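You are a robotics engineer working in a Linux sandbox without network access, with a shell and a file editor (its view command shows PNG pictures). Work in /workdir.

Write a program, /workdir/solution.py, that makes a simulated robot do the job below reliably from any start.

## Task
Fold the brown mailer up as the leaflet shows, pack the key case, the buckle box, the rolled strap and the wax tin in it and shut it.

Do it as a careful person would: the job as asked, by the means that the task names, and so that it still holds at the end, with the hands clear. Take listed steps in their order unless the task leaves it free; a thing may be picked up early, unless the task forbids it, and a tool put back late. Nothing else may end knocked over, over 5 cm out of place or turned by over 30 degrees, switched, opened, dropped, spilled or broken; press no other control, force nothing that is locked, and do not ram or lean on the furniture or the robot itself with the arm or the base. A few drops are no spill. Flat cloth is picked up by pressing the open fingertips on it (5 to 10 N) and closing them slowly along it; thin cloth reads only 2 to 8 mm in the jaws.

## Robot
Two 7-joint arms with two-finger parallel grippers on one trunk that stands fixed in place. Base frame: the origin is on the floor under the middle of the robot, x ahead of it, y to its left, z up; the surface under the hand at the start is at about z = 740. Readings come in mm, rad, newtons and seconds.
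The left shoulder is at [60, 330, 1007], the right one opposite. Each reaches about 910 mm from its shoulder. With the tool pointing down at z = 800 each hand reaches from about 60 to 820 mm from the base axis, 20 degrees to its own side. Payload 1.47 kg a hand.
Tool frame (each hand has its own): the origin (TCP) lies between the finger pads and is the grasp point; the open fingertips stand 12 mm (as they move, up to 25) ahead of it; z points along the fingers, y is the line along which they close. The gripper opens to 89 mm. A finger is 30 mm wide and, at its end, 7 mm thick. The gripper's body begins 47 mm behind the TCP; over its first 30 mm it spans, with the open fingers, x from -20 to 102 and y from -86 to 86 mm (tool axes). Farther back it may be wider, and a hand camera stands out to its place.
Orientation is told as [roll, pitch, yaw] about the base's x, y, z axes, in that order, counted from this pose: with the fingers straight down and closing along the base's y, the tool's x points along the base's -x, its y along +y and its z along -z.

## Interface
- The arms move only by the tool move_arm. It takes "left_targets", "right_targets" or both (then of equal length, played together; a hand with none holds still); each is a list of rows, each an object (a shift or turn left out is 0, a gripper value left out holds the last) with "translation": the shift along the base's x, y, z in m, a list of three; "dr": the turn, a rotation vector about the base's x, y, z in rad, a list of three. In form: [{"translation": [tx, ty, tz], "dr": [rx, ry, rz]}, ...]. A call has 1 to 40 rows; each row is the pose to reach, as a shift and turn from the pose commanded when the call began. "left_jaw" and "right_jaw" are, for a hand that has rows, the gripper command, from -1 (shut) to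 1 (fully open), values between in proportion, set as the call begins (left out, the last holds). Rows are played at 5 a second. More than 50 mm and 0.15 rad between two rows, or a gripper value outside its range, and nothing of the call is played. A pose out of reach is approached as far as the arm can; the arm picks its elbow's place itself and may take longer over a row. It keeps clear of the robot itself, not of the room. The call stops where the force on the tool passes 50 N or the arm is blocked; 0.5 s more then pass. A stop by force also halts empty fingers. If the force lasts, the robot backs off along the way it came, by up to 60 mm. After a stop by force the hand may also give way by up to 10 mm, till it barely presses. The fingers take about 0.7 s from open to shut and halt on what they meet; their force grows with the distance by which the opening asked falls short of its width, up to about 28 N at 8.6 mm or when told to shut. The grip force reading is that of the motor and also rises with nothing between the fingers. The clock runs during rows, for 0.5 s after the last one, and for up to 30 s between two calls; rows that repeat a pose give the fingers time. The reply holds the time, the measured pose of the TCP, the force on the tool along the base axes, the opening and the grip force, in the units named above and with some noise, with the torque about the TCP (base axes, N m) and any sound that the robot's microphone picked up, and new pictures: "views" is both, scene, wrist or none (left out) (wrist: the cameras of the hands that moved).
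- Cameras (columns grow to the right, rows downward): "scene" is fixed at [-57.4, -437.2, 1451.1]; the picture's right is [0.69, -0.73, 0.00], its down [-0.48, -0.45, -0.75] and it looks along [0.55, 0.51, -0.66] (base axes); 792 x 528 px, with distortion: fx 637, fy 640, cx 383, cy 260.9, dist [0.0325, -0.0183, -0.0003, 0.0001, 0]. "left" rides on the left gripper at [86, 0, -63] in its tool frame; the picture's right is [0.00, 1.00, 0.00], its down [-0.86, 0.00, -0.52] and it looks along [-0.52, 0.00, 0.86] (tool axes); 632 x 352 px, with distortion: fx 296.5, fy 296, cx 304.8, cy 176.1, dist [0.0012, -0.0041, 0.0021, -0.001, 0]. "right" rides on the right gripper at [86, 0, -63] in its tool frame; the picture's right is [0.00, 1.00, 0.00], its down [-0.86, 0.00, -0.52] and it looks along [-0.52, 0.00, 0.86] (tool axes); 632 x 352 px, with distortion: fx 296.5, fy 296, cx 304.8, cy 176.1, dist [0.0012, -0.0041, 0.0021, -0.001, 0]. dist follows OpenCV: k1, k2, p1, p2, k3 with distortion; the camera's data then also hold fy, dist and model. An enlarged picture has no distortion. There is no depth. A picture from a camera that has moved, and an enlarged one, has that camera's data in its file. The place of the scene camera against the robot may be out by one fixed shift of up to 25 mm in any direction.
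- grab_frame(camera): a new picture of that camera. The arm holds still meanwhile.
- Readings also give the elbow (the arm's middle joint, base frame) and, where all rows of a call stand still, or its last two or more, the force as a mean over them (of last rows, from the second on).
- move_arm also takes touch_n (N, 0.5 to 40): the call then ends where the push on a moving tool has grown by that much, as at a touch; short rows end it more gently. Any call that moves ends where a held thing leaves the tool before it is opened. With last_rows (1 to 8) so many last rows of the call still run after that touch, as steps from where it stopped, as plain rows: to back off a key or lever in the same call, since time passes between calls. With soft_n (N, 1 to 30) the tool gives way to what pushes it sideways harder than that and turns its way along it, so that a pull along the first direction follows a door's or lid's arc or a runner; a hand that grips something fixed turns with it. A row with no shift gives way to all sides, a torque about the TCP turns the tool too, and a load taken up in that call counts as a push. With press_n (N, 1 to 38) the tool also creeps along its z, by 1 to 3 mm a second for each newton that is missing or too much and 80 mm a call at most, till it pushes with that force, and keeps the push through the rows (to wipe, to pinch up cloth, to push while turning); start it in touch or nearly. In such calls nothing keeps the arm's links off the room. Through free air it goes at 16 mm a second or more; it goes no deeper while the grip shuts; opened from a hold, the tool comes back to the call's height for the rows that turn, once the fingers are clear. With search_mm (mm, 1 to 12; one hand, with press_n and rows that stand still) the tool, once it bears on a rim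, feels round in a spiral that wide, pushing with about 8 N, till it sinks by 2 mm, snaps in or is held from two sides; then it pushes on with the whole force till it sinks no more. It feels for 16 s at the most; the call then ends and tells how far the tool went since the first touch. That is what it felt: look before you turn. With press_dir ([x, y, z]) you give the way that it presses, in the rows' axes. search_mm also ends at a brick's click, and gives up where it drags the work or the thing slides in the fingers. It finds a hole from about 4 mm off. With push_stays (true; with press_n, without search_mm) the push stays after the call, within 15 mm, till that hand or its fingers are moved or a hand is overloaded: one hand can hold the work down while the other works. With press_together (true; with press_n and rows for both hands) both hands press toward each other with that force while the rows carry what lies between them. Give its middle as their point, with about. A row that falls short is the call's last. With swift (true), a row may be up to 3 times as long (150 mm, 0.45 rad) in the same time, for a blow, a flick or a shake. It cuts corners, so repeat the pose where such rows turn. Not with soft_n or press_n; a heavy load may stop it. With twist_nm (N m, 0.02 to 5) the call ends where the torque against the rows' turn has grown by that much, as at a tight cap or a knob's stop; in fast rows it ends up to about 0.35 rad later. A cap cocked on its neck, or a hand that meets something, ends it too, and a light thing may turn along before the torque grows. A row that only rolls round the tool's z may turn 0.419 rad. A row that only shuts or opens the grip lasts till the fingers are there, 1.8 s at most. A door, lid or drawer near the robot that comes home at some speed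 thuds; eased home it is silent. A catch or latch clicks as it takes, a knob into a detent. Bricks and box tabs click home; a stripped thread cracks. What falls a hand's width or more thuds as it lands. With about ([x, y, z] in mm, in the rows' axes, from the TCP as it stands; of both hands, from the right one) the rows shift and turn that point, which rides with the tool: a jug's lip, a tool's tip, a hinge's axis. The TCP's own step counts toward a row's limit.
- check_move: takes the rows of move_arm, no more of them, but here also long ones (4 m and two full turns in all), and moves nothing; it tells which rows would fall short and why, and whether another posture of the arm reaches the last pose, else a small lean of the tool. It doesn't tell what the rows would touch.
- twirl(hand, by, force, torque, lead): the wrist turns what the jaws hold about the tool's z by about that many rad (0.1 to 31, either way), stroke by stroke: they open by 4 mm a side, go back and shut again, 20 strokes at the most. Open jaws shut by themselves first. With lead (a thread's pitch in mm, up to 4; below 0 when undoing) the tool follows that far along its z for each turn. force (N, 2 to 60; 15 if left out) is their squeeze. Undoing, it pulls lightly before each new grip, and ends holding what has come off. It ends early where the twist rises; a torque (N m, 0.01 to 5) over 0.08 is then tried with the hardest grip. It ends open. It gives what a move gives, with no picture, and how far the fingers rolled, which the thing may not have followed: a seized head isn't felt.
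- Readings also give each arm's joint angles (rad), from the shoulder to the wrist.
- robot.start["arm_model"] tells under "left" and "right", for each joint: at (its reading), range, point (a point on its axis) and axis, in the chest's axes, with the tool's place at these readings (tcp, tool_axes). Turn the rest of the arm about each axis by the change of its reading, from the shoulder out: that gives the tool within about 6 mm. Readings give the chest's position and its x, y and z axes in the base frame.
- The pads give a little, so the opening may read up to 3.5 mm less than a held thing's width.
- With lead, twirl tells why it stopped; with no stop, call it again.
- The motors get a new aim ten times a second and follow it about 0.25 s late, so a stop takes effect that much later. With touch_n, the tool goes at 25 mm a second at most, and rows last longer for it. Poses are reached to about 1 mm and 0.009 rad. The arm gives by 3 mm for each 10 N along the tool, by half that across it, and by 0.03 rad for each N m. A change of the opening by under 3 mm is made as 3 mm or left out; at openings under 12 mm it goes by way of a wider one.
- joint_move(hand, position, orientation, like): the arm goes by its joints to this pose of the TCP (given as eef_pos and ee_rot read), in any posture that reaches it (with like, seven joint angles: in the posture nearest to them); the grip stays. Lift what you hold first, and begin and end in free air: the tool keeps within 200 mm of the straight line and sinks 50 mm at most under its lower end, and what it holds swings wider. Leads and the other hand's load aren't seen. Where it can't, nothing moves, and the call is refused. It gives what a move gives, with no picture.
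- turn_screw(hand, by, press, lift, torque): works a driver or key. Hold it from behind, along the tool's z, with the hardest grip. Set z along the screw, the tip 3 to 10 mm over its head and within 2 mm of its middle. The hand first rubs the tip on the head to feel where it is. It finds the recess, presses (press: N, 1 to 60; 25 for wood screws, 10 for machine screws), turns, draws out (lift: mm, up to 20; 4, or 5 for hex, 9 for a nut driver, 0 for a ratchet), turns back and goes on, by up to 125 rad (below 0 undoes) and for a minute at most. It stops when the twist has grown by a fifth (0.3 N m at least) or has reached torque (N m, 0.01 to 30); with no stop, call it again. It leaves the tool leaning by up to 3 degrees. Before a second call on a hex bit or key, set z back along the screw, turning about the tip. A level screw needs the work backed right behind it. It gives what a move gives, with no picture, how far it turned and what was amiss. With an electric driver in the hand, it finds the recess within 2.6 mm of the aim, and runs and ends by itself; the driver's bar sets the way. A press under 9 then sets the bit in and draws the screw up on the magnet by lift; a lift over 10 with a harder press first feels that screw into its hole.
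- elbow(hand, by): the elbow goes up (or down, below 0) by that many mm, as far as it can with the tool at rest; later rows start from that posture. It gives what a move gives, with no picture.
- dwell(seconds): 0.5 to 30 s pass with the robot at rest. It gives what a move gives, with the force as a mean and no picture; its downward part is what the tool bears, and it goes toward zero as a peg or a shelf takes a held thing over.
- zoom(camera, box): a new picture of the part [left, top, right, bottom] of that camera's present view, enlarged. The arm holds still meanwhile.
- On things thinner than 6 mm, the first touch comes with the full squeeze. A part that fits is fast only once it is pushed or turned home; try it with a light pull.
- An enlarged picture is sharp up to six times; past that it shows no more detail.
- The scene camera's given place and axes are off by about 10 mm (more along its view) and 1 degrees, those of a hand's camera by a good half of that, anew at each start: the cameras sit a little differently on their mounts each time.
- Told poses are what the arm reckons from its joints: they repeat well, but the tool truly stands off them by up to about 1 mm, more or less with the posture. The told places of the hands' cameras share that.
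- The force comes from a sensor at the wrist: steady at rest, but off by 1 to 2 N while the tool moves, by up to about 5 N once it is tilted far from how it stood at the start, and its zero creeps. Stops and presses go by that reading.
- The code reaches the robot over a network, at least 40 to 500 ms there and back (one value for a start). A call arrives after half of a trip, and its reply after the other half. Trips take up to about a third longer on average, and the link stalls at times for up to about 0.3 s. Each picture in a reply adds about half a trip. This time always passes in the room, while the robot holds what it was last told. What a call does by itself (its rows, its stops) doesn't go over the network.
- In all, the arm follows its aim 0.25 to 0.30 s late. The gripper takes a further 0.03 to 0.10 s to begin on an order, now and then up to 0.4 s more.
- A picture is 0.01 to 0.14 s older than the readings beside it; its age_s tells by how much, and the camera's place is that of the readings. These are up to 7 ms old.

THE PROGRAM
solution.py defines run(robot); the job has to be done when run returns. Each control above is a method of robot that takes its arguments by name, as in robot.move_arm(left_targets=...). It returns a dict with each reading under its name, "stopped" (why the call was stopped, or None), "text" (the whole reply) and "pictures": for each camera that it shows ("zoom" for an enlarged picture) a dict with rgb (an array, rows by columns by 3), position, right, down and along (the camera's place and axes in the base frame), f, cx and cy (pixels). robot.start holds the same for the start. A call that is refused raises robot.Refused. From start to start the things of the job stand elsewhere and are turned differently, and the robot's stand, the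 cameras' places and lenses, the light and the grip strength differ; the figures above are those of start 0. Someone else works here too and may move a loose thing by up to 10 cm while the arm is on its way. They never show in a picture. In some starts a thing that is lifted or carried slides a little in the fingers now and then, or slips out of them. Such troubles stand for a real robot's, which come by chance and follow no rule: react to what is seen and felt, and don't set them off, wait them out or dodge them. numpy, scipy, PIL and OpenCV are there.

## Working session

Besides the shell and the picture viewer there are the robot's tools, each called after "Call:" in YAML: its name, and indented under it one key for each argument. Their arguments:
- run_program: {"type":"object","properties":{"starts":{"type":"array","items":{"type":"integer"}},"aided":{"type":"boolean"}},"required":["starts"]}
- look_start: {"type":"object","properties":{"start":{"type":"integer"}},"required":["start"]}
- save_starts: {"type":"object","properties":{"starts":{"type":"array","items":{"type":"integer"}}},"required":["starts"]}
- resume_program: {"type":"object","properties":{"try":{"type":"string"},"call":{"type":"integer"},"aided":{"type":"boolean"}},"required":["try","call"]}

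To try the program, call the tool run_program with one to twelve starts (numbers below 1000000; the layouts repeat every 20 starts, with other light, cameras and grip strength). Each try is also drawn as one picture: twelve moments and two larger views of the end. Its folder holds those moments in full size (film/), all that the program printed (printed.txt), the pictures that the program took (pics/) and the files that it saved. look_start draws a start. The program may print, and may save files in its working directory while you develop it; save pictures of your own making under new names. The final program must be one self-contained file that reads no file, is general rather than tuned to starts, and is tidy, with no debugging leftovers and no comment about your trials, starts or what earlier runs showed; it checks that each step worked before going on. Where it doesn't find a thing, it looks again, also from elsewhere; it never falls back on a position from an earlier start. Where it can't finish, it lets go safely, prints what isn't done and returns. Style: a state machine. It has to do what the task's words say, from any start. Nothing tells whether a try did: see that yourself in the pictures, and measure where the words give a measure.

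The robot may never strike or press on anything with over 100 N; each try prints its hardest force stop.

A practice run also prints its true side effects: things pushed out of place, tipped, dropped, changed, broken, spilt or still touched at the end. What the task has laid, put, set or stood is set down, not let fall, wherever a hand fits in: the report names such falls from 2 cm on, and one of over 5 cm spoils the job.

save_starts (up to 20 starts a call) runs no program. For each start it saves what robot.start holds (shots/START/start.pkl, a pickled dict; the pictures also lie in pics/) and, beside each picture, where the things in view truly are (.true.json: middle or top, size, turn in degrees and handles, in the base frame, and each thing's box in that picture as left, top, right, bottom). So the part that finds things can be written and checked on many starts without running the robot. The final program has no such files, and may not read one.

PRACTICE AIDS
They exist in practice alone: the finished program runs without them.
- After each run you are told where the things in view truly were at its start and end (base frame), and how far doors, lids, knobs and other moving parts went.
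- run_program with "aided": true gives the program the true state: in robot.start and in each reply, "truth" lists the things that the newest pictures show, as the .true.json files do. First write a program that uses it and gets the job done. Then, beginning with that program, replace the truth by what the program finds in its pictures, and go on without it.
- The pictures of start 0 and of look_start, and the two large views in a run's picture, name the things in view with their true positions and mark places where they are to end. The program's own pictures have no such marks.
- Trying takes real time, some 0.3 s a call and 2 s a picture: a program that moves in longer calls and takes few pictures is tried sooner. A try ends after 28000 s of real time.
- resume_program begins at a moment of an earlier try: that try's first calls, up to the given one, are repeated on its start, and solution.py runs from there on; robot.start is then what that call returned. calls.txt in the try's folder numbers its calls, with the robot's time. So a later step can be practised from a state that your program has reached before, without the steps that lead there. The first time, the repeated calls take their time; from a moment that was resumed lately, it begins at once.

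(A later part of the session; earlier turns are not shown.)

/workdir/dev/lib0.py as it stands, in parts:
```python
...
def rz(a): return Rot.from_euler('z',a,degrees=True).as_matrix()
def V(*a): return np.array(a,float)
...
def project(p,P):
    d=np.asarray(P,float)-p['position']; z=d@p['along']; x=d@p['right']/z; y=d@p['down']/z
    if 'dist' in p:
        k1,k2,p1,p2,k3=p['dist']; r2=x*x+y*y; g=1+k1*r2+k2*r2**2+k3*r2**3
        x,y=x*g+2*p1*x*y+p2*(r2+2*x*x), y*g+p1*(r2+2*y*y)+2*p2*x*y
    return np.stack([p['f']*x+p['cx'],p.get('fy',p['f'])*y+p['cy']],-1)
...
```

Call:
run_program:
  starts: [0,1,4,7,13,19]
  aided: true

```text
start 0: the program ran to its end; ended at 43 s after 13 calls; force stops 0; side effects: none; picture: runs/055_start0/film.png
truly, at the start (base frame, mm): brown mailer middle [453.0, 189.0, 741.0], turned -72.0 degrees; key case middle [448.0, -215.0, 758.0], turned -54.0 degrees; brown mailer inside top [456.0, 190.0, 743.0], turned -72.0 degrees; buckle box middle [373.0, -268.0, 759.0], turned -54.0 degrees; rolled strap middle [430.0, -346.0, 759.0], turned -54.0 degrees; wax tin middle [508.0, -297.0, 758.0], turned -54.0 degrees; brown mailer front wall middle [362.0, 160.0, 741.0], turned to 0.0 degrees (shut 90.0, open 0.0); brown mailer right front ear middle [403.0, 38.0, 741.0], turned to -0.0 degrees (shut 90.0, open 0.0); spares board middle [432.0, -280.0, 744.0], turned -54.0 degrees; brown mailer right outer wall middle [494.0, 61.0, 741.0], turned to 0.0 degrees (shut 90.0, open 0.0); brown mailer right wall top middle [505.0, 28.0, 741.0], turned to 0.0 degrees (shut 90.0, open 0.0); brown mailer left front ear middle [323.0, 282.0, 741.0], turned to -0.0 degrees (shut 90.0, open 0.0); brown mailer right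 inner wall middle [516.0, -5.0, 741.0], turned to 0.0 degrees (shut 90.0, open 0.0); brown mailer back wall middle [544.0, 219.0, 741.0], turned to -0.0 degrees (shut 90.0, open 0.0); brown mailer left outer wall middle [411.0, 318.0, 741.0], turned to 0.0 degrees (shut 90.0, open 0.0); brown mailer right back ear middle [582.0, 96.0, 741.0], turned to 0.0 degrees (shut 90.0, open 0.0)
truly, at the end (base frame, mm): brown mailer middle [453.0, 189.0, 741.0], turned -72.0 degrees; key case middle [448.0, -215.0, 758.0], turned -54.0 degrees; brown mailer inside top [456.0, 190.0, 743.0], turned -72.0 degrees; buckle box middle [373.0, -268.0, 759.0], turned -54.0 degrees; rolled strap middle [430.0, -346.0, 759.0], turned -54.0 degrees; wax tin middle [508.0, -297.0, 758.0], turned -54.0 degrees; brown mailer right wall top middle [505.0, 28.0, 741.0], turned to 0.0 degrees (shut 90.0, open 0.0); brown mailer right inner wall middle [516.0, -5.0, 741.0], turned to 0.0 degrees (shut 90.0, open 0.0); brown mailer left wall top middle [400.0, 351.0, 741.0], turned to 0.0 degrees (shut 90.0, open 0.0); brown mailer left inner wall middle [390.0, 383.0, 741.0], turned to 0.0 degrees (shut 90.0, open 0.0); brown mailer right outer wall middle [494.0, 61.0, 741.0], turned to 0.0 degrees (shut 90.0, open 0.0); brown mailer left back ear middle [503.0, 341.0, 741.0], turned to 0.0 degrees (shut 90.0, open 0.0); brown mailer left outer wall middle [411.0, 318.0, 741.0], turned to 0.0 degrees (shut 90.0, open 0.0); brown mailer right back ear middle [582.0, 96.0, 741.0], turned to 0.0 degrees (shut 90.0, open 0.0); brown mailer right front ear middle [403.0, 38.0, 741.0], turned to -0.0 degrees (shut 90.0, open 0.0); brown mailer left lid wing middle [599.0, 358.0, 741.0], turned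 to 0.0 degrees (shut 90.0, open 0.0)
truly, parts that move: brown mailer front wall turns from 90 (shut) to 0 (open) degrees: 0 at the start, 0 to 0 on the way, 0 at the end; brown mailer right front ear turns from 90 (shut) to 0 (open) degrees: -0 at the start, -0 to -0 on the way, -0 at the end; brown mailer right outer wall turns from 90 (shut) to 0 (open) degrees: 0 at the start, 0 to 0 on the way, 0 at the end; brown mailer right wall top turns from 90 (shut) to 0 (open) degrees: 0 at the start, 0 to 0 on the way, 0 at the end; brown mailer left front ear turns from 90 (shut) to 0 (open) degrees: -0 at the start, -0 to -0 on the way, -0 at the end; brown mailer right inner wall turns from 90 (shut) to 0 (open) degrees: 0 at the start, 0 to 0 on the way, 0 at the end; brown mailer back wall turns from 90 (shut) to 0 (open) degrees: -0 at the start, -0 to -0 on the way, -0 at the end; brown mailer left outer wall turns from 90 (shut) to 0 (open) degrees: 0 at the start, 0 to 0 on the way, 0 at the end
0 t0  L[0 0 0]w89 R[0 0 0]w89 (453,189,-0) 18/0 
6 t22  L[-0 0 2]w89 R[0 0 0]w89 (453,189,-0) 18/0 
8 t28  L[0 0 -0]w89 R[0 0 0]w89 (453,189,-0) 18/0

start 1: the program ran to its end; ended at 42 s after 13 calls; force stops 0; side effects: none; picture: runs/055_start1/film.png
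truly, at the start (base frame, mm): brown mailer middle [551.0, 246.0, 741.0], turned -128.0 degrees; key case middle [620.0, -257.0, 758.0], turned 160.0 degrees; brown mailer inside top [554.0, 243.0, 743.0], turned -128.0 degrees; buckle box middle [653.0, -171.0, 759.0], turned 160.0 degrees; rolled strap middle [562.0, -138.0, 759.0], turned 160.0 degrees; wax tin middle [525.0, -223.0, 758.0], turned 160.0 degrees; brown mailer right wall top middle [446.0, 112.0, 741.0], turned to 0.0 degrees (shut 90.0, open 0.0); brown mailer right outer wall middle [467.0, 139.0, 741.0], turned to 0.0 degrees (shut 90.0, open 0.0); brown mailer right inner wall middle [425.0, 85.0, 741.0], turned to 0.0 degrees (shut 90.0, open 0.0); brown mailer right front ear middle [397.0, 203.0, 741.0], turned to -0.0 degrees (shut 90.0, open 0.0); spares board middle [597.0, -193.0, 744.0], turned 160.0 degrees; brown mailer right back ear middle [546.0, 86.0, 741.0], turned to 0.0 degrees (shut 90.0, open 0.0); brown mailer front wall middle [476.0, 304.0, 741.0], turned to 0.0 degrees (shut 90.0, open 0.0); brown mailer back wall middle [626.0, 187.0, 741.0], turned to -0.0 degrees (shut 90.0, open 0.0); brown mailer right lid wing middle [630.0, 37.0, 741.0], turned to 0.0 degrees (shut 90.0, open 0.0); lining middle [529.0, -506.0, 755.0], its own corners [[491.0, -536.0, 741.0], [441.0, -469.0, 741.0], [492.0, -467.0, 768.0], [611.0, -581.0, 741.0]], 31% lying open
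truly, at the end (base frame, mm): brown mailer middle [551.0, 246.0, 741.0], turned -128.0 degrees; key case middle [620.0, -257.0, 758.0], turned 160.0 degrees; brown mailer inside top [554.0, 243.0, 743.0], turned -128.0 degrees; buckle box middle [653.0, -171.0, 759.0], turned 160.0 degrees; rolled strap middle [562.0, -138.0, 759.0], turned 160.0 degrees; wax tin middle [525.0, -223.0, 758.0], turned 160.0 degrees; brown mailer right back ear middle [546.0, 86.0, 741.0], turned to 0.0 degrees (shut 90.0, open 0.0); brown mailer right lid wing middle [630.0, 37.0, 741.0], turned to 0.0 degrees (shut 90.0, open 0.0); brown mailer front wall middle [476.0, 304.0, 741.0], turned to 0.0 degrees (shut 90.0, open 0.0); brown mailer left front ear middle [556.0, 405.0, 741.0], turned to -0.0 degrees (shut 90.0, open 0.0); brown mailer right wall top middle [446.0, 112.0, 741.0], turned to 0.0 degrees (shut 90.0, open 0.0); brown mailer right inner wall middle [425.0, 85.0, 741.0], turned to 0.0 degrees (shut 90.0, open 0.0); brown mailer right outer wall middle [467.0, 139.0, 741.0], turned to 0.0 degrees (shut 90.0, open 0.0); brown mailer back wall middle [626.0, 187.0, 741.0], turned to -0.0 degrees (shut 90.0, open 0.0); brown mailer lid middle [700.0, 129.0, 741.0], turned to 0.0 degrees (shut 90.0, open 0.0); brown mailer left outer wall middle [634.0, 352.0, 741.0], turned to 0.0 degrees (shut 90.0, open 0.0)
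truly, parts that move: brown mailer right wall top turns from 90 (shut) to 0 (open) degrees: 0 at the start, 0 to 0 on the way, 0 at the end; brown mailer right outer wall turns from 90 (shut) to 0 (open) degrees: 0 at the start, 0 to 0 on the way, 0 at the end; brown mailer right inner wall turns from 90 (shut) to 0 (open) degrees: 0 at the start, 0 to 0 on the way, 0 at the end; brown mailer right front ear turns from 90 (shut) to 0 (open) degrees: -0 at the start, -0 to -0 on the way, -0 at the end; brown mailer right back ear turns from 90 (shut) to 0 (open) degrees: 0 at the start, 0 to 0 on the way, 0 at the end; brown mailer front wall turns from 90 (shut) to 0 (open) degrees: 0 at the start, 0 to 0 on the way, 0 at the end; brown mailer back wall turns from 90 (shut) to 0 (open) degrees: -0 at the start, -0 to -0 on the way, -0 at the end; brown mailer right lid wing turns from 90 (shut) to 0 (open) degrees: 0 at the start, 0 to 0 on the way, 0 at the end
0 t0  L[0 0 0]w89 R[0 0 0]w89 (551,246,-0) -38/0

start 4: the program ran to its end; ended at 38 s after 13 calls; force stops 0; side effects: none; picture: runs/055_start4/film.png
truly, at the start (base frame, mm): brown mailer middle [400.0, 254.0, 741.0], turned -88.0 degrees; key case middle [279.0, -162.0, 758.0], turned 13.0 degrees; brown mailer inside top [404.0, 254.0, 743.0], turned -88.0 degrees; buckle box middle [298.0, -252.0, 759.0], turned 13.0 degrees; rolled strap middle [392.0, -230.0, 759.0], turned 13.0 degrees; wax tin middle [377.0, -139.0, 758.0], turned 13.0 degrees; brown mailer back wall middle [496.0, 257.0, 741.0], turned to -0.0 degrees (shut 90.0, open 0.0); brown mailer right back ear middle [499.0, 129.0, 741.0], turned to 0.0 degrees (shut 90.0, open 0.0); brown mailer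 lid middle [590.0, 260.0, 741.0], turned to 0.0 degrees (shut 90.0, open 0.0); brown mailer right outer wall middle [405.0, 119.0, 741.0], turned to 0.0 degrees (shut 90.0, open 0.0); brown mailer right lid wing middle [595.0, 145.0, 741.0], turned to 0.0 degrees (shut 90.0, open 0.0); brown mailer left back ear middle [490.0, 386.0, 741.0], turned to 0.0 degrees (shut 90.0, open 0.0); spares board middle [333.0, -203.0, 744.0], turned 13.0 degrees; brown mailer right wall top middle [406.0, 84.0, 741.0], turned to 0.0 degrees (shut 90.0, open 0.0); brown mailer front wall middle [305.0, 251.0, 741.0], turned to 0.0 degrees (shut 90.0, open 0.0); brown mailer left outer wall middle [396.0, 389.0, 741.0], turned to 0.0 degrees (shut 90.0, open 0.0)
truly, at the end (base frame, mm): brown mailer middle [400.0, 254.0, 741.0], turned -88.0 degrees; key case middle [279.0, -162.0, 758.0], turned 13.0 degrees; brown mailer inside top [404.0, 254.0, 743.0], turned -88.0 degrees; buckle box middle [298.0, -252.0, 759.0], turned 13.0 degrees; brown mailer left wall top middle [395.0, 424.0, 741.0], turned to 0.0 degrees (shut 90.0, open 0.0); brown mailer left outer wall middle [396.0, 389.0, 741.0], turned to 0.0 degrees (shut 90.0, open 0.0); brown mailer left inner wall middle [394.0, 458.0, 741.0], turned to 0.0 degrees (shut 90.0, open 0.0); brown mailer right back ear middle [499.0, 129.0, 741.0], turned to 0.0 degrees (shut 90.0, open 0.0); brown mailer right inner wall middle [407.0, 50.0, 741.0], turned to 0.0 degrees (shut 90.0, open 0.0); brown mailer right wall top middle [406.0, 84.0, 741.0], turned to 0.0 degrees (shut 90.0, open 0.0); brown mailer left back ear middle [490.0, 386.0, 741.0], turned to 0.0 degrees (shut 90.0, open 0.0); brown mailer left front ear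 middle [302.0, 380.0, 741.0], turned to -0.0 degrees (shut 90.0, open 0.0); brown mailer right outer wall middle [405.0, 119.0, 741.0], turned to 0.0 degrees (shut 90.0, open 0.0); brown mailer right lid wing middle [595.0, 145.0, 741.0], turned to 0.0 degrees (shut 90.0, open 0.0); brown mailer back wall middle [496.0, 257.0, 741.0], turned to -0.0 degrees (shut 90.0, open 0.0); brown mailer front wall middle [305.0, 251.0, 741.0], turned to 0.0 degrees (shut 90.0, open 0.0)
truly, parts that move: brown mailer back wall turns from 90 (shut) to 0 (open) degrees: -0 at the start, -0 to -0 on the way, -0 at the end; brown mailer right back ear turns from 90 (shut) to 0 (open) degrees: 0 at the start, 0 to 0 on the way, 0 at the end; brown mailer lid turns from 90 (shut) to 0 (open) degrees: 0 at the start, 0 to 0 on the way, 0 at the end; brown mailer right outer wall turns from 90 (shut) to 0 (open) degrees: 0 at the start, 0 to 0 on the way, 0 at the end; brown mailer right lid wing turns from 90 (shut) to 0 (open) degrees: 0 at the start, 0 to 0 on the way, 0 at the end; brown mailer left back ear turns from 90 (shut) to 0 (open) degrees: 0 at the start, 0 to 0 on the way, 0 at the end; brown mailer right wall top turns from 90 (shut) to 0 (open) degrees: 0 at the start, 0 to 0 on the way, 0 at the end; brown mailer front wall turns from 90 (shut) to 0 (open) degrees: 0 at the start, 0 to 0 on the way, 0 at the end
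0 t0  L[0 0 0]w89 R[0 0 0]w89 (400,254,-0) 2/0

start 7: the program ran to its end; ended at 40 s after 13 calls; force stops 0; side effects: none; picture: runs/055_start7/film.png
truly, at the start (base frame, mm): brown mailer middle [381.0, 316.0, 741.0], turned -76.0 degrees; key case middle [564.0, -195.0, 758.0], turned -159.0 degrees; brown mailer inside top [385.0, 317.0, 743.0], turned -76.0 degrees; buckle box middle [533.0, -109.0, 759.0], turned -159.0 degrees; rolled strap middle [442.0, -143.0, 759.0], turned -159.0 degrees; wax tin middle [470.0, -232.0, 758.0], turned -159.0 degrees; spares board middle [505.0, -162.0, 744.0], turned -159.0 degrees; brown mailer right outer wall middle [413.0, 184.0, 741.0], turned to 0.0 degrees (shut 90.0, open 0.0); brown mailer right wall top middle [421.0, 151.0, 741.0], turned to 0.0 degrees (shut 90.0, open 0.0); brown mailer right back ear middle [503.0, 213.0, 741.0], turned to 0.0 degrees (shut 90.0, open 0.0); brown mailer right inner wall middle [429.0, 117.0, 741.0], turned to 0.0 degrees (shut 90.0, open 0.0); brown mailer right front ear middle [320.0, 168.0, 741.0], turned to -0.0 degrees (shut 90.0, open 0.0); brown mailer back wall middle [474.0, 338.0, 741.0], turned to -0.0 degrees (shut 90.0, open 0.0); brown mailer front wall middle [288.0, 293.0, 741.0], turned to 0.0 degrees (shut 90.0, open 0.0); brown mailer right lid wing middle [594.0, 248.0, 741.0], turned to 0.0 degrees (shut 90.0, open 0.0); brown mailer lid middle [565.0, 360.0, 741.0], turned to 0.0 degrees (shut 90.0, open 0.0)
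truly, at the end (base frame, mm): brown mailer middle [381.0, 316.0, 741.0], turned -76.0 degrees; key case middle [564.0, -195.0, 758.0], turned -159.0 degrees; brown mailer inside top [385.0, 317.0, 743.0], turned -76.0 degrees; buckle box middle [533.0, -109.0, 759.0], turned -159.0 degrees; rolled strap middle [442.0, -143.0, 759.0], turned -159.0 degrees; wax tin middle [470.0, -232.0, 758.0], turned -159.0 degrees; brown mailer left outer wall middle [349.0, 447.0, 741.0], turned to 0.0 degrees (shut 90.0, open 0.0); brown mailer right inner wall middle [429.0, 117.0, 741.0], turned to 0.0 degrees (shut 90.0, open 0.0); brown mailer left wall top middle [341.0, 481.0, 741.0], turned to 0.0 degrees (shut 90.0, open 0.0); brown mailer left back ear middle [442.0, 463.0, 741.0], turned to 0.0 degrees (shut 90.0, open 0.0); brown mailer right wall top middle [421.0, 151.0, 741.0], turned to 0.0 degrees (shut 90.0, open 0.0); brown mailer left inner wall middle [333.0, 514.0, 741.0], turned to 0.0 degrees (shut 90.0, open 0.0); brown mailer left front ear middle [259.0, 418.0, 741.0], turned to -0.0 degrees (shut 90.0, open 0.0); brown mailer back wall middle [474.0, 338.0, 741.0], turned to -0.0 degrees (shut 90.0, open 0.0); brown mailer right outer wall middle [413.0, 184.0, 741.0], turned to 0.0 degrees (shut 90.0, open 0.0); brown mailer front wall middle [288.0, 293.0, 741.0], turned to 0.0 degrees (shut 90.0, open 0.0)
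truly, parts that move: brown mailer right outer wall turns from 90 (shut) to 0 (open) degrees: 0 at the start, 0 to 0 on the way, 0 at the end; brown mailer right wall top turns from 90 (shut) to 0 (open) degrees: 0 at the start, 0 to 0 on the way, 0 at the end; brown mailer right back ear turns from 90 (shut) to 0 (open) degrees: 0 at the start, 0 to 0 on the way, 0 at the end; brown mailer right inner wall turns from 90 (shut) to 0 (open) degrees: 0 at the start, 0 to 0 on the way, 0 at the end; brown mailer right front ear turns from 90 (shut) to 0 (open) degrees: -0 at the start, -0 to -0 on the way, -0 at the end; brown mailer back wall turns from 90 (shut) to 0 (open) degrees: -0 at the start, -0 to -0 on the way, -0 at the end; brown mailer front wall turns from 90 (shut) to 0 (open) degrees: 0 at the start, 0 to 0 on the way, 0 at the end; brown mailer right lid wing turns from 90 (shut) to 0 (open) degrees: 0 at the start, 0 to 0 on the way, 0 at the end
0 t0  L[0 0 0]w89 R[0 0 0]w89 (381,316,-0) 14/0

start 13: the program ran to its end; ended at 43 s after 13 calls; force stops 0; side effects: none; picture: runs/055_start13/film.png
truly, at the start (base frame, mm): brown mailer middle [380.0, 258.0, 741.0], turned -98.0 degrees; key case middle [446.0, -169.0, 758.0], turned 7.0 degrees; brown mailer inside top [384.0, 257.0, 743.0], turned -98.0 degrees; buckle box middle [456.0, -260.0, 759.0], turned 7.0 degrees; rolled strap middle [552.0, -248.0, 759.0], turned 7.0 degrees; wax tin middle [546.0, -156.0, 758.0], turned 7.0 degrees; spares board middle [495.0, -215.0, 744.0], turned 7.0 degrees; brown mailer right back ear middle [455.0, 117.0, 741.0], turned to 0.0 degrees (shut 90.0, open 0.0); brown mailer right outer wall middle [361.0, 124.0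, 741.0], turned to 0.0 degrees (shut 90.0, open 0.0); brown mailer back wall middle [475.0, 244.0, 741.0], turned to -0.0 degrees (shut 90.0, open 0.0); brown mailer right wall top middle [356.0, 90.0, 741.0], turned to 0.0 degrees (shut 90.0, open 0.0); brown mailer right lid wing middle [552.0, 116.0, 741.0], turned to 0.0 degrees (shut 90.0, open 0.0); brown mailer right inner wall middle [351.0, 56.0, 741.0], turned to 0.0 degrees (shut 90.0, open 0.0); brown mailer lid middle [568.0, 230.0, 741.0], turned to 0.0 degrees (shut 90.0, open 0.0); brown mailer right front ear middle [268.0, 144.0, 741.0], turned to -0.0 degrees (shut 90.0, open 0.0); brown mailer front wall middle [286.0, 271.0, 741.0], turned to 0.0 degrees (shut 90.0, open 0.0)
truly, at the end (base frame, mm): brown mailer middle [380.0, 258.0, 741.0], turned -98.0 degrees; key case middle [446.0, -169.0, 758.0], turned 7.0 degrees; brown mailer inside top [384.0, 257.0, 743.0], turned -98.0 degrees; buckle box middle [456.0, -260.0, 759.0], turned 7.0 degrees; brown mailer left wall top middle [405.0, 426.0, 741.0], turned to 0.0 degrees (shut 90.0, open 0.0); brown mailer left outer wall middle [400.0, 391.0, 741.0], turned to 0.0 degrees (shut 90.0, open 0.0); brown mailer left inner wall middle [409.0, 460.0, 741.0], turned to 0.0 degrees (shut 90.0, open 0.0); brown mailer right back ear middle [455.0, 117.0, 741.0], turned to 0.0 degrees (shut 90.0, open 0.0); brown mailer left front ear middle [305.0, 399.0, 741.0], turned to -0.0 degrees (shut 90.0, open 0.0); brown mailer right lid wing middle [552.0, 116.0, 741.0], turned to 0.0 degrees (shut 90.0, open 0.0); brown mailer right wall top middle [356.0, 90.0, 741.0], turned to 0.0 degrees (shut 90.0, open 0.0); brown mailer right inner wall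 middle [351.0, 56.0, 741.0], turned to 0.0 degrees (shut 90.0, open 0.0); brown mailer left back ear middle [492.0, 371.0, 741.0], turned to 0.0 degrees (shut 90.0, open 0.0); brown mailer right outer wall middle [361.0, 124.0, 741.0], turned to 0.0 degrees (shut 90.0, open 0.0); brown mailer front wall middle [286.0, 271.0, 741.0], turned to 0.0 degrees (shut 90.0, open 0.0); brown mailer back wall middle [475.0, 244.0, 741.0], turned to -0.0 degrees (shut 90.0, open 0.0)
truly, parts that move: brown mailer right back ear turns from 90 (shut) to 0 (open) degrees: 0 at the start, 0 to 0 on the way, 0 at the end; brown mailer right outer wall turns from 90 (shut) to 0 (open) degrees: 0 at the start, 0 to 0 on the way, 0 at the end; brown mailer back wall turns from 90 (shut) to 0 (open) degrees: -0 at the start, -0 to -0 on the way, -0 at the end; brown mailer right wall top turns from 90 (shut) to 0 (open) degrees: 0 at the start, 0 to 0 on the way, 0 at the end; brown mailer right lid wing turns from 90 (shut) to 0 (open) degrees: 0 at the start, 0 to 0 on the way, 0 at the end; brown mailer right inner wall turns from 90 (shut) to 0 (open) degrees: 0 at the start, 0 to 0 on the way, 0 at the end; brown mailer lid turns from 90 (shut) to 0 (open) degrees: 0 at the start, 0 to 0 on the way, 0 at the end; brown mailer right front ear turns from 90 (shut) to 0 (open) degrees: -0 at the start, -0 to -0 on the way, -0 at the end
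0 t0  L[0 0 0]w89 R[0 0 0]w89 (380,258,-0) -8/0 
4 t16  L[-0 2 -2]w89 R[0 0 0]w89 (380,258,-0) -8/0 
6 t22  L[1 0 -1]w89 R[0 0 0]w89 (380,258,-0) -8/0

start 19: the program ran to its end; ended at 38 s after 13 calls; force stops 0; side effects: none; picture: runs/055_start19/film.png
truly, at the start (base frame, mm): brown mailer middle [550.0, 254.0, 741.0], turned -84.0 degrees; key case middle [623.0, -220.0, 758.0], turned -127.0 degrees; brown mailer inside top [554.0, 254.0, 743.0], turned -84.0 degrees; buckle box middle [550.0, -163.0, 759.0], turned -127.0 degrees; rolled strap middle [492.0, -241.0, 759.0], turned -127.0 degrees; wax tin middle [562.0, -301.0, 758.0], turned -127.0 degrees; spares board middle [555.0, -223.0, 744.0], turned -127.0 degrees; brown mailer right front ear middle [470.0, 116.0, 741.0], turned to -0.0 degrees (shut 90.0, open 0.0); brown mailer right inner wall middle [571.0, 51.0, 741.0], turned to 0.0 degrees (shut 90.0, open 0.0); brown mailer front wall middle [455.0, 244.0, 741.0], turned to 0.0 degrees (shut 90.0, open 0.0); brown mailer right wall top middle [568.0, 85.0, 741.0], turned to 0.0 degrees (shut 90.0, open 0.0); brown mailer right outer wall middle [564.0, 120.0, 741.0], turned to 0.0 degrees (shut 90.0, open 0.0); brown mailer left front ear middle [442.0, 372.0, 741.0], turned to -0.0 degrees (shut 90.0, open 0.0); lining middle [529.0, -506.0, 755.0], its own corners [[491.0, -536.0, 741.0], [441.0, -469.0, 741.0], [492.0, -467.0, 768.0], [611.0, -581.0, 741.0]], 31% lying open; brown mailer right back ear middle [657.0, 136.0, 741.0], turned to 0.0 degrees (shut 90.0, open 0.0)
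truly, at the end (base frame, mm): brown mailer middle [550.0, 254.0, 741.0], turned -84.0 degrees; key case middle [623.0, -220.0, 758.0], turned -127.0 degrees; brown mailer inside top [554.0, 254.0, 743.0], turned -84.0 degrees; brown mailer right inner wall middle [571.0, 51.0, 741.0], turned to 0.0 degrees (shut 90.0, open 0.0); brown mailer right wall top middle [568.0, 85.0, 741.0], turned to 0.0 degrees (shut 90.0, open 0.0); brown mailer left front ear middle [442.0, 372.0, 741.0], turned to -0.0 degrees (shut 90.0, open 0.0); brown mailer right outer wall middle [564.0, 120.0, 741.0], turned to 0.0 degrees (shut 90.0, open 0.0); brown mailer left wall top middle [532.0, 423.0, 741.0], turned to 0.0 degrees (shut 90.0, open 0.0); brown mailer left inner wall middle [528.0, 457.0, 741.0], turned to 0.0 degrees (shut 90.0, open 0.0); brown mailer left outer wall middle [535.0, 388.0, 741.0], turned to 0.0 degrees (shut 90.0, open 0.0); brown mailer right front ear middle [470.0, 116.0, 741.0], turned to -0.0 degrees (shut 90.0, open 0.0); brown mailer right back ear middle [657.0, 136.0, 741.0], turned to 0.0 degrees (shut 90.0, open 0.0); brown mailer front wall middle [455.0, 244.0, 741.0], turned to 0.0 degrees (shut 90.0, open 0.0); brown mailer left back ear middle [630.0, 392.0, 741.0], turned to 0.0 degrees (shut 90.0, open 0.0); brown mailer right lid wing middle [752.0, 159.0, 741.0], turned to 0.0 degrees (shut 90.0, open 0.0); brown mailer back wall middle [645.0, 264.0, 741.0], turned to -0.0 degrees (shut 90.0, open 0.0)
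truly, parts that move: brown mailer right front ear turns from 90 (shut) to 0 (open) degrees: -0 at the start, -0 to -0 on the way, -0 at the end; brown mailer right inner wall turns from 90 (shut) to 0 (open) degrees: 0 at the start, 0 to 0 on the way, 0 at the end; brown mailer front wall turns from 90 (shut) to 0 (open) degrees: 0 at the start, 0 to 0 on the way, 0 at the end; brown mailer right wall top turns from 90 (shut) to 0 (open) degrees: 0 at the start, 0 to 0 on the way, 0 at the end; brown mailer right outer wall turns from 90 (shut) to 0 (open) degrees: 0 at the start, 0 to 0 on the way, 0 at the end; brown mailer left front ear turns from 90 (shut) to 0 (open) degrees: -0 at the start, -0 to -0 on the way, -0 at the end; brown mailer right back ear turns from 90 (shut) to 0 (open) degrees: 0 at the start, 0 to 0 on the way, 0 at the end; brown mailer left wall top turns from 90 (shut) to 0 (open) degrees: 0 at the start, 0 to 0 on the way, 0 at the end
0 t0  L[0 0 0]w89 R[0 0 0]w89 (550,254,-0) 6/0
```

```bash
cd /workdir; for r in runs/05[5-9]* runs/06*; do stat -c '%y %n' $r/{solution.py,printed.txt} | cut -c12-19,36- | tr '\n' ' '; echo; done
```

```text
11:28:45 runs/055_start0/solution.py 11:29:34 runs/055_start0/printed.txt 
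11:28:45 runs/055_start1/solution.py 11:28:47 runs/055_start1/printed.txt 
11:30:06 runs/055_start13/solution.py 11:30:40 runs/055_start13/printed.txt 
11:30:08 runs/055_start19/solution.py 11:30:10 runs/055_start19/printed.txt 
11:28:16 runs/055_start4/solution.py 11:28:18 runs/055_start4/printed.txt 
11:28:49 runs/055_start7/solution.py 11:28:50 runs/055_start7/printed.txt 
stat: cannot statx 'runs/06*/solution.py': No such file or directory
stat: cannot statx 'runs/06*/printed.txt': No such file or directory
```

```bash
cd /workdir; python3 - <<'EOF'
import pickle,numpy as np,cv2
from PIL import Image
rows=[]
for st in (0,1,4,13):
    d=pickle.load(open(f'runs/055_start{st}/cal.pkl','rb'))
    ims=[s['rgb'] for s in d['shots'] if s['side']!=0 and s['tag']!='start']
    ims=[ims[i] for i in (0,1,2,5)]
    rows.append(np.hstack([cv2.resize(i,(395,220),interpolation=cv2.INTER_AREA) for i in ims]))
Image.fromarray(np.vstack(rows)).save('pics/m0.png')
EOF
```

```text
(no output)
```

View /workdir/pics/m0.png

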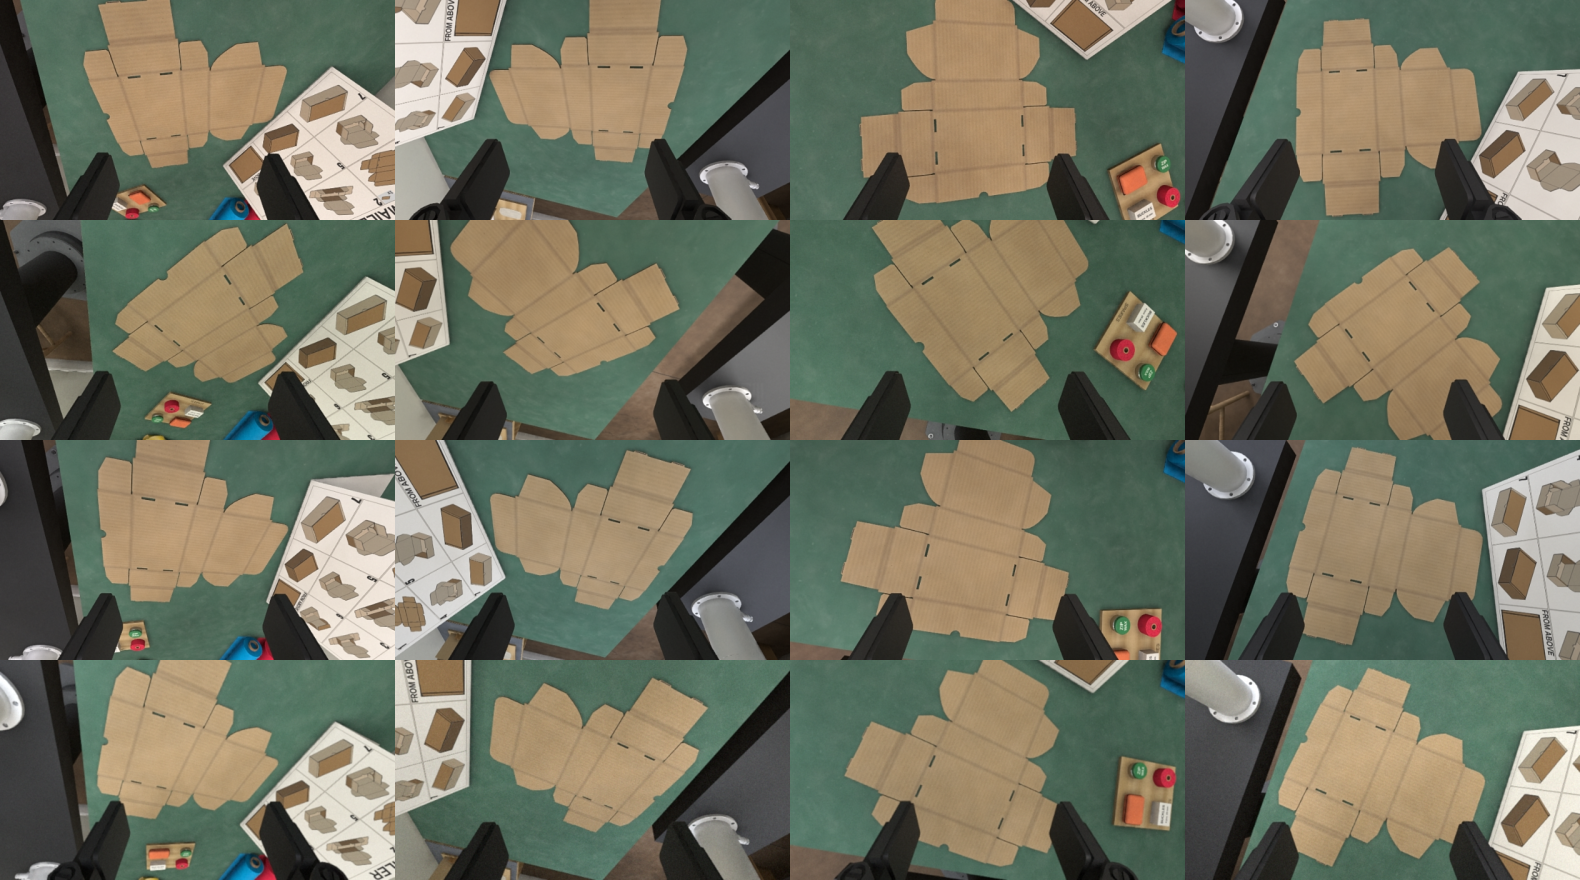

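```bash
cd /workdir; python3 - <<'EOF'
import sys; sys.path.insert(0,'dev')
from lib0 import *
import glob,json,collections
S=collections.defaultdict(list); crops=[]
def add(k,p,P):
    uv=project(p,P); h,w=p['rgb'].shape[:2]
    if not(8<uv[0]<w-8 and 8<uv[1]<h-8): return
    u,v=np.round(uv).astype(int); c=np.median(p['rgb'][v-3:v+4,u-3:u+4].reshape(-1,3),0)
    if c.sum()>150: S[k].append([100*(c[0]-c[1])/c.sum(),100*(c[1]-c[2])/c.sum(),c.sum()])
for st in (0,1,4,7,13,19):
    d=pickle.load(open(f'runs/055_start{st}/cal.pkl','rb')); b=d['box']; R=rz(b['yaw']+90); c=np.array(b['centre'])
    for p in d['shots']:
        if p['side']==0: continue
        for q in((0,0),(190,0),(0,130),(0,-130)): add('card',p,c+R@V(*q,2))
        for q in((130,200),(130,-200),(-110,-210)): add('table',p,c+R@V(*q,0))
        for k,t in d['things'].items():
            if k in('key case','buckle box','rolled strap','wax tin'): add(k,p,np.array(t['centre'])+V(0,0,10)+(V(14,0,0) if k=='rolled strap' else 0))
            if k=='spares board': add(k,p,np.array(t['centre'])+V(0,0,5))
for k,v in S.items(): print(k,len(v),*[np.percentile(np.array(v)[:,i],[3,15,50,85,97]) for i in range(3)])
for st in range(20):
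    s=pickle.load(open(f'shots/{st}/start.pkl','rb')); p=s['pictures']['right']
    T={t['name']:t for f in glob.glob(f'shots/{st}/pics/*.true.json') for t in json.load(open(f))['things']}
    u,v=np.round(project(p,T['spares board']['centre'])).astype(int)
    im=cv2.copyMakeBorder(p['rgb'],400,400,400,400,0); crops.append(im[v+400-120:v+400+120,u+400-150:u+400+150])
Image.fromarray(np.vstack([np.hstack(crops[i:i+5]) for i in range(0,20,5)])).save('pics/m0.png')
EOF
```

```text
card 175 [5.2 5.7 6.5 7.1 7.9] [7.4 8.  8.5 9.1 9.7] [347.7 381.  417.  447.  471.9]
table 115 [-11.6 -11.1 -10.3  -9.4  -8.6] [4.4 5.3 6.  6.6 7.4] [221.3 241.  263.  293.  316.1]
key case 18 [17.1 21.8 24.9 26.  26.7] [ 8.7  9.   9.4  9.6 10.1] [370.  386.7 414.5 446.  492.6]
wax tin 20 [-20.  -17.  -11.8  -8.1  -3.3] [ 5.3  7.6 10.8 14.3 16.2] [267.6 276.5 351.5 437.3 515.7]
spares board 22 [2.4 4.6 6.2 7.3 7.7] [ 3.2  7.7  9.2 10.5 11. ] [369.8 391.6 461.  512.4 550.2]
buckle box 18 [-5.6 -0.3  0.7  1.3  1.6] [0.5 1.2 1.9 3.2 6.5] [299.4 565.  618.  687.9 699.4]
rolled strap 19 [ 9.9 34.5 43.8 49.1 49.4] [-7.8 -7.1 -6.1 -1.6  3.7] [283.9 289.7 332.  348.2 355.2]Traceback (most recent call last):
  File "<stdin>", line 23, in <module>
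KeyError: 'spares board'
```

View /workdir/pics/m0.png

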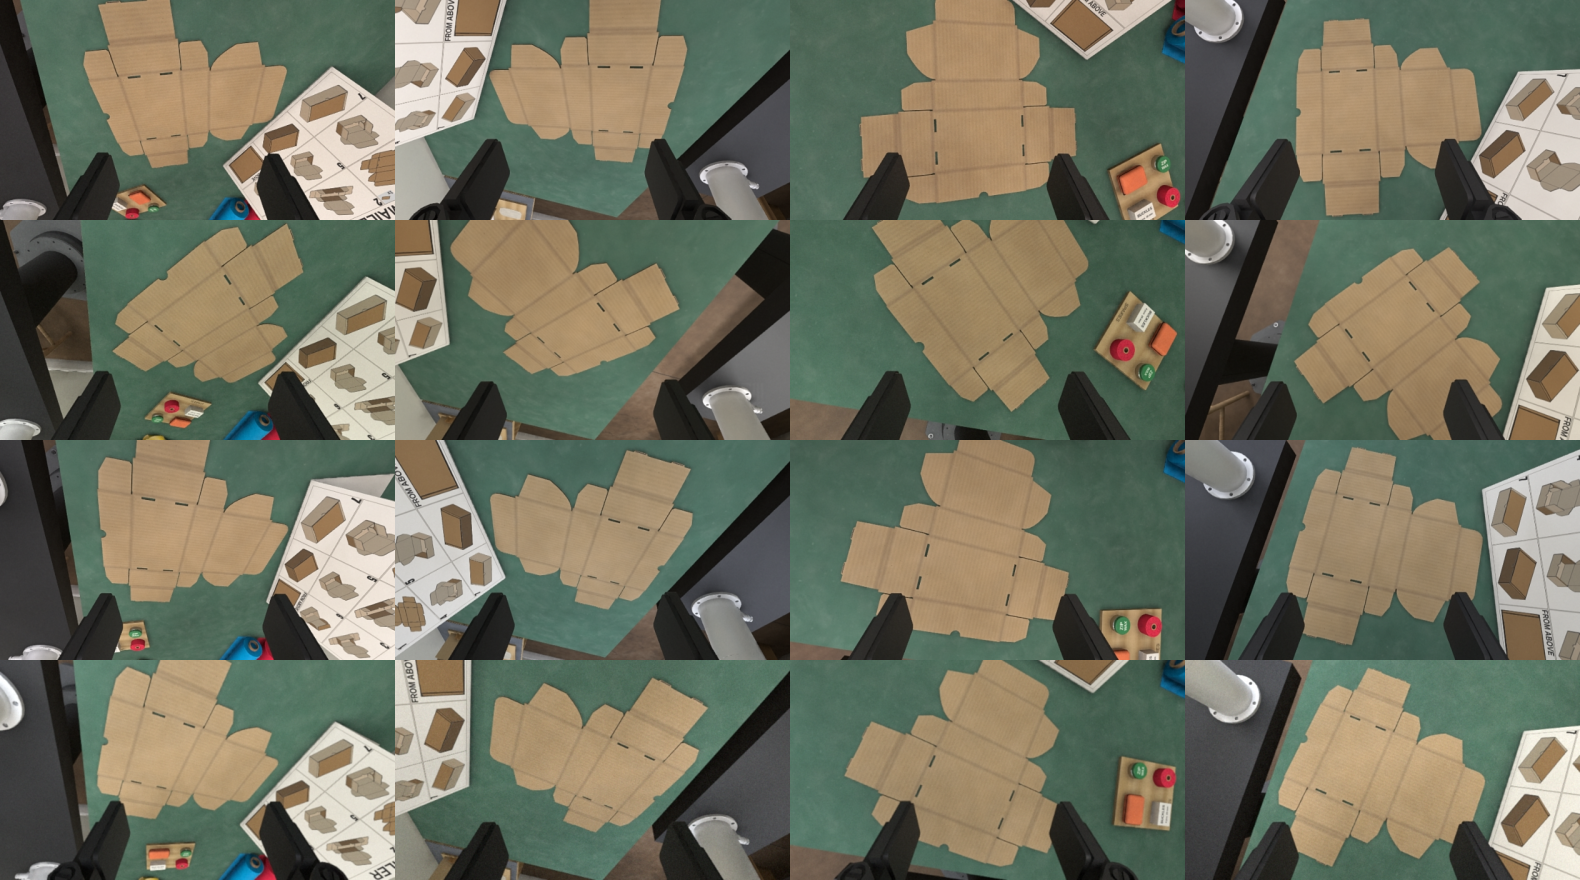

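```bash
cd /workdir; ls runs/047_start11/pics | tr '\n' ' '; python3 - <<'EOF'
import glob,numpy as np,pickle
from PIL import Image
f=sorted(glob.glob('runs/047_start11/pics/*right.png'))
a=np.array(Image.open(f[-1]).convert('RGB'))
b=pickle.load(open('shots/2/start.pkl','rb'))['pictures']['right']['rgb']
Image.fromarray(np.hstack([a,b])).save('pics/m0.png')
EOF
```

```text
246_left.json 246_left.png 246_right.json 246_right.png 246_scene.json 246_scene.png 261_right.json 261_right.png 275_right.json 275_right.png 285_right.json 285_right.png 295_right.json 295_right.png 296_right.json 296_right.png 296_scene.json 296_scene.png 
```

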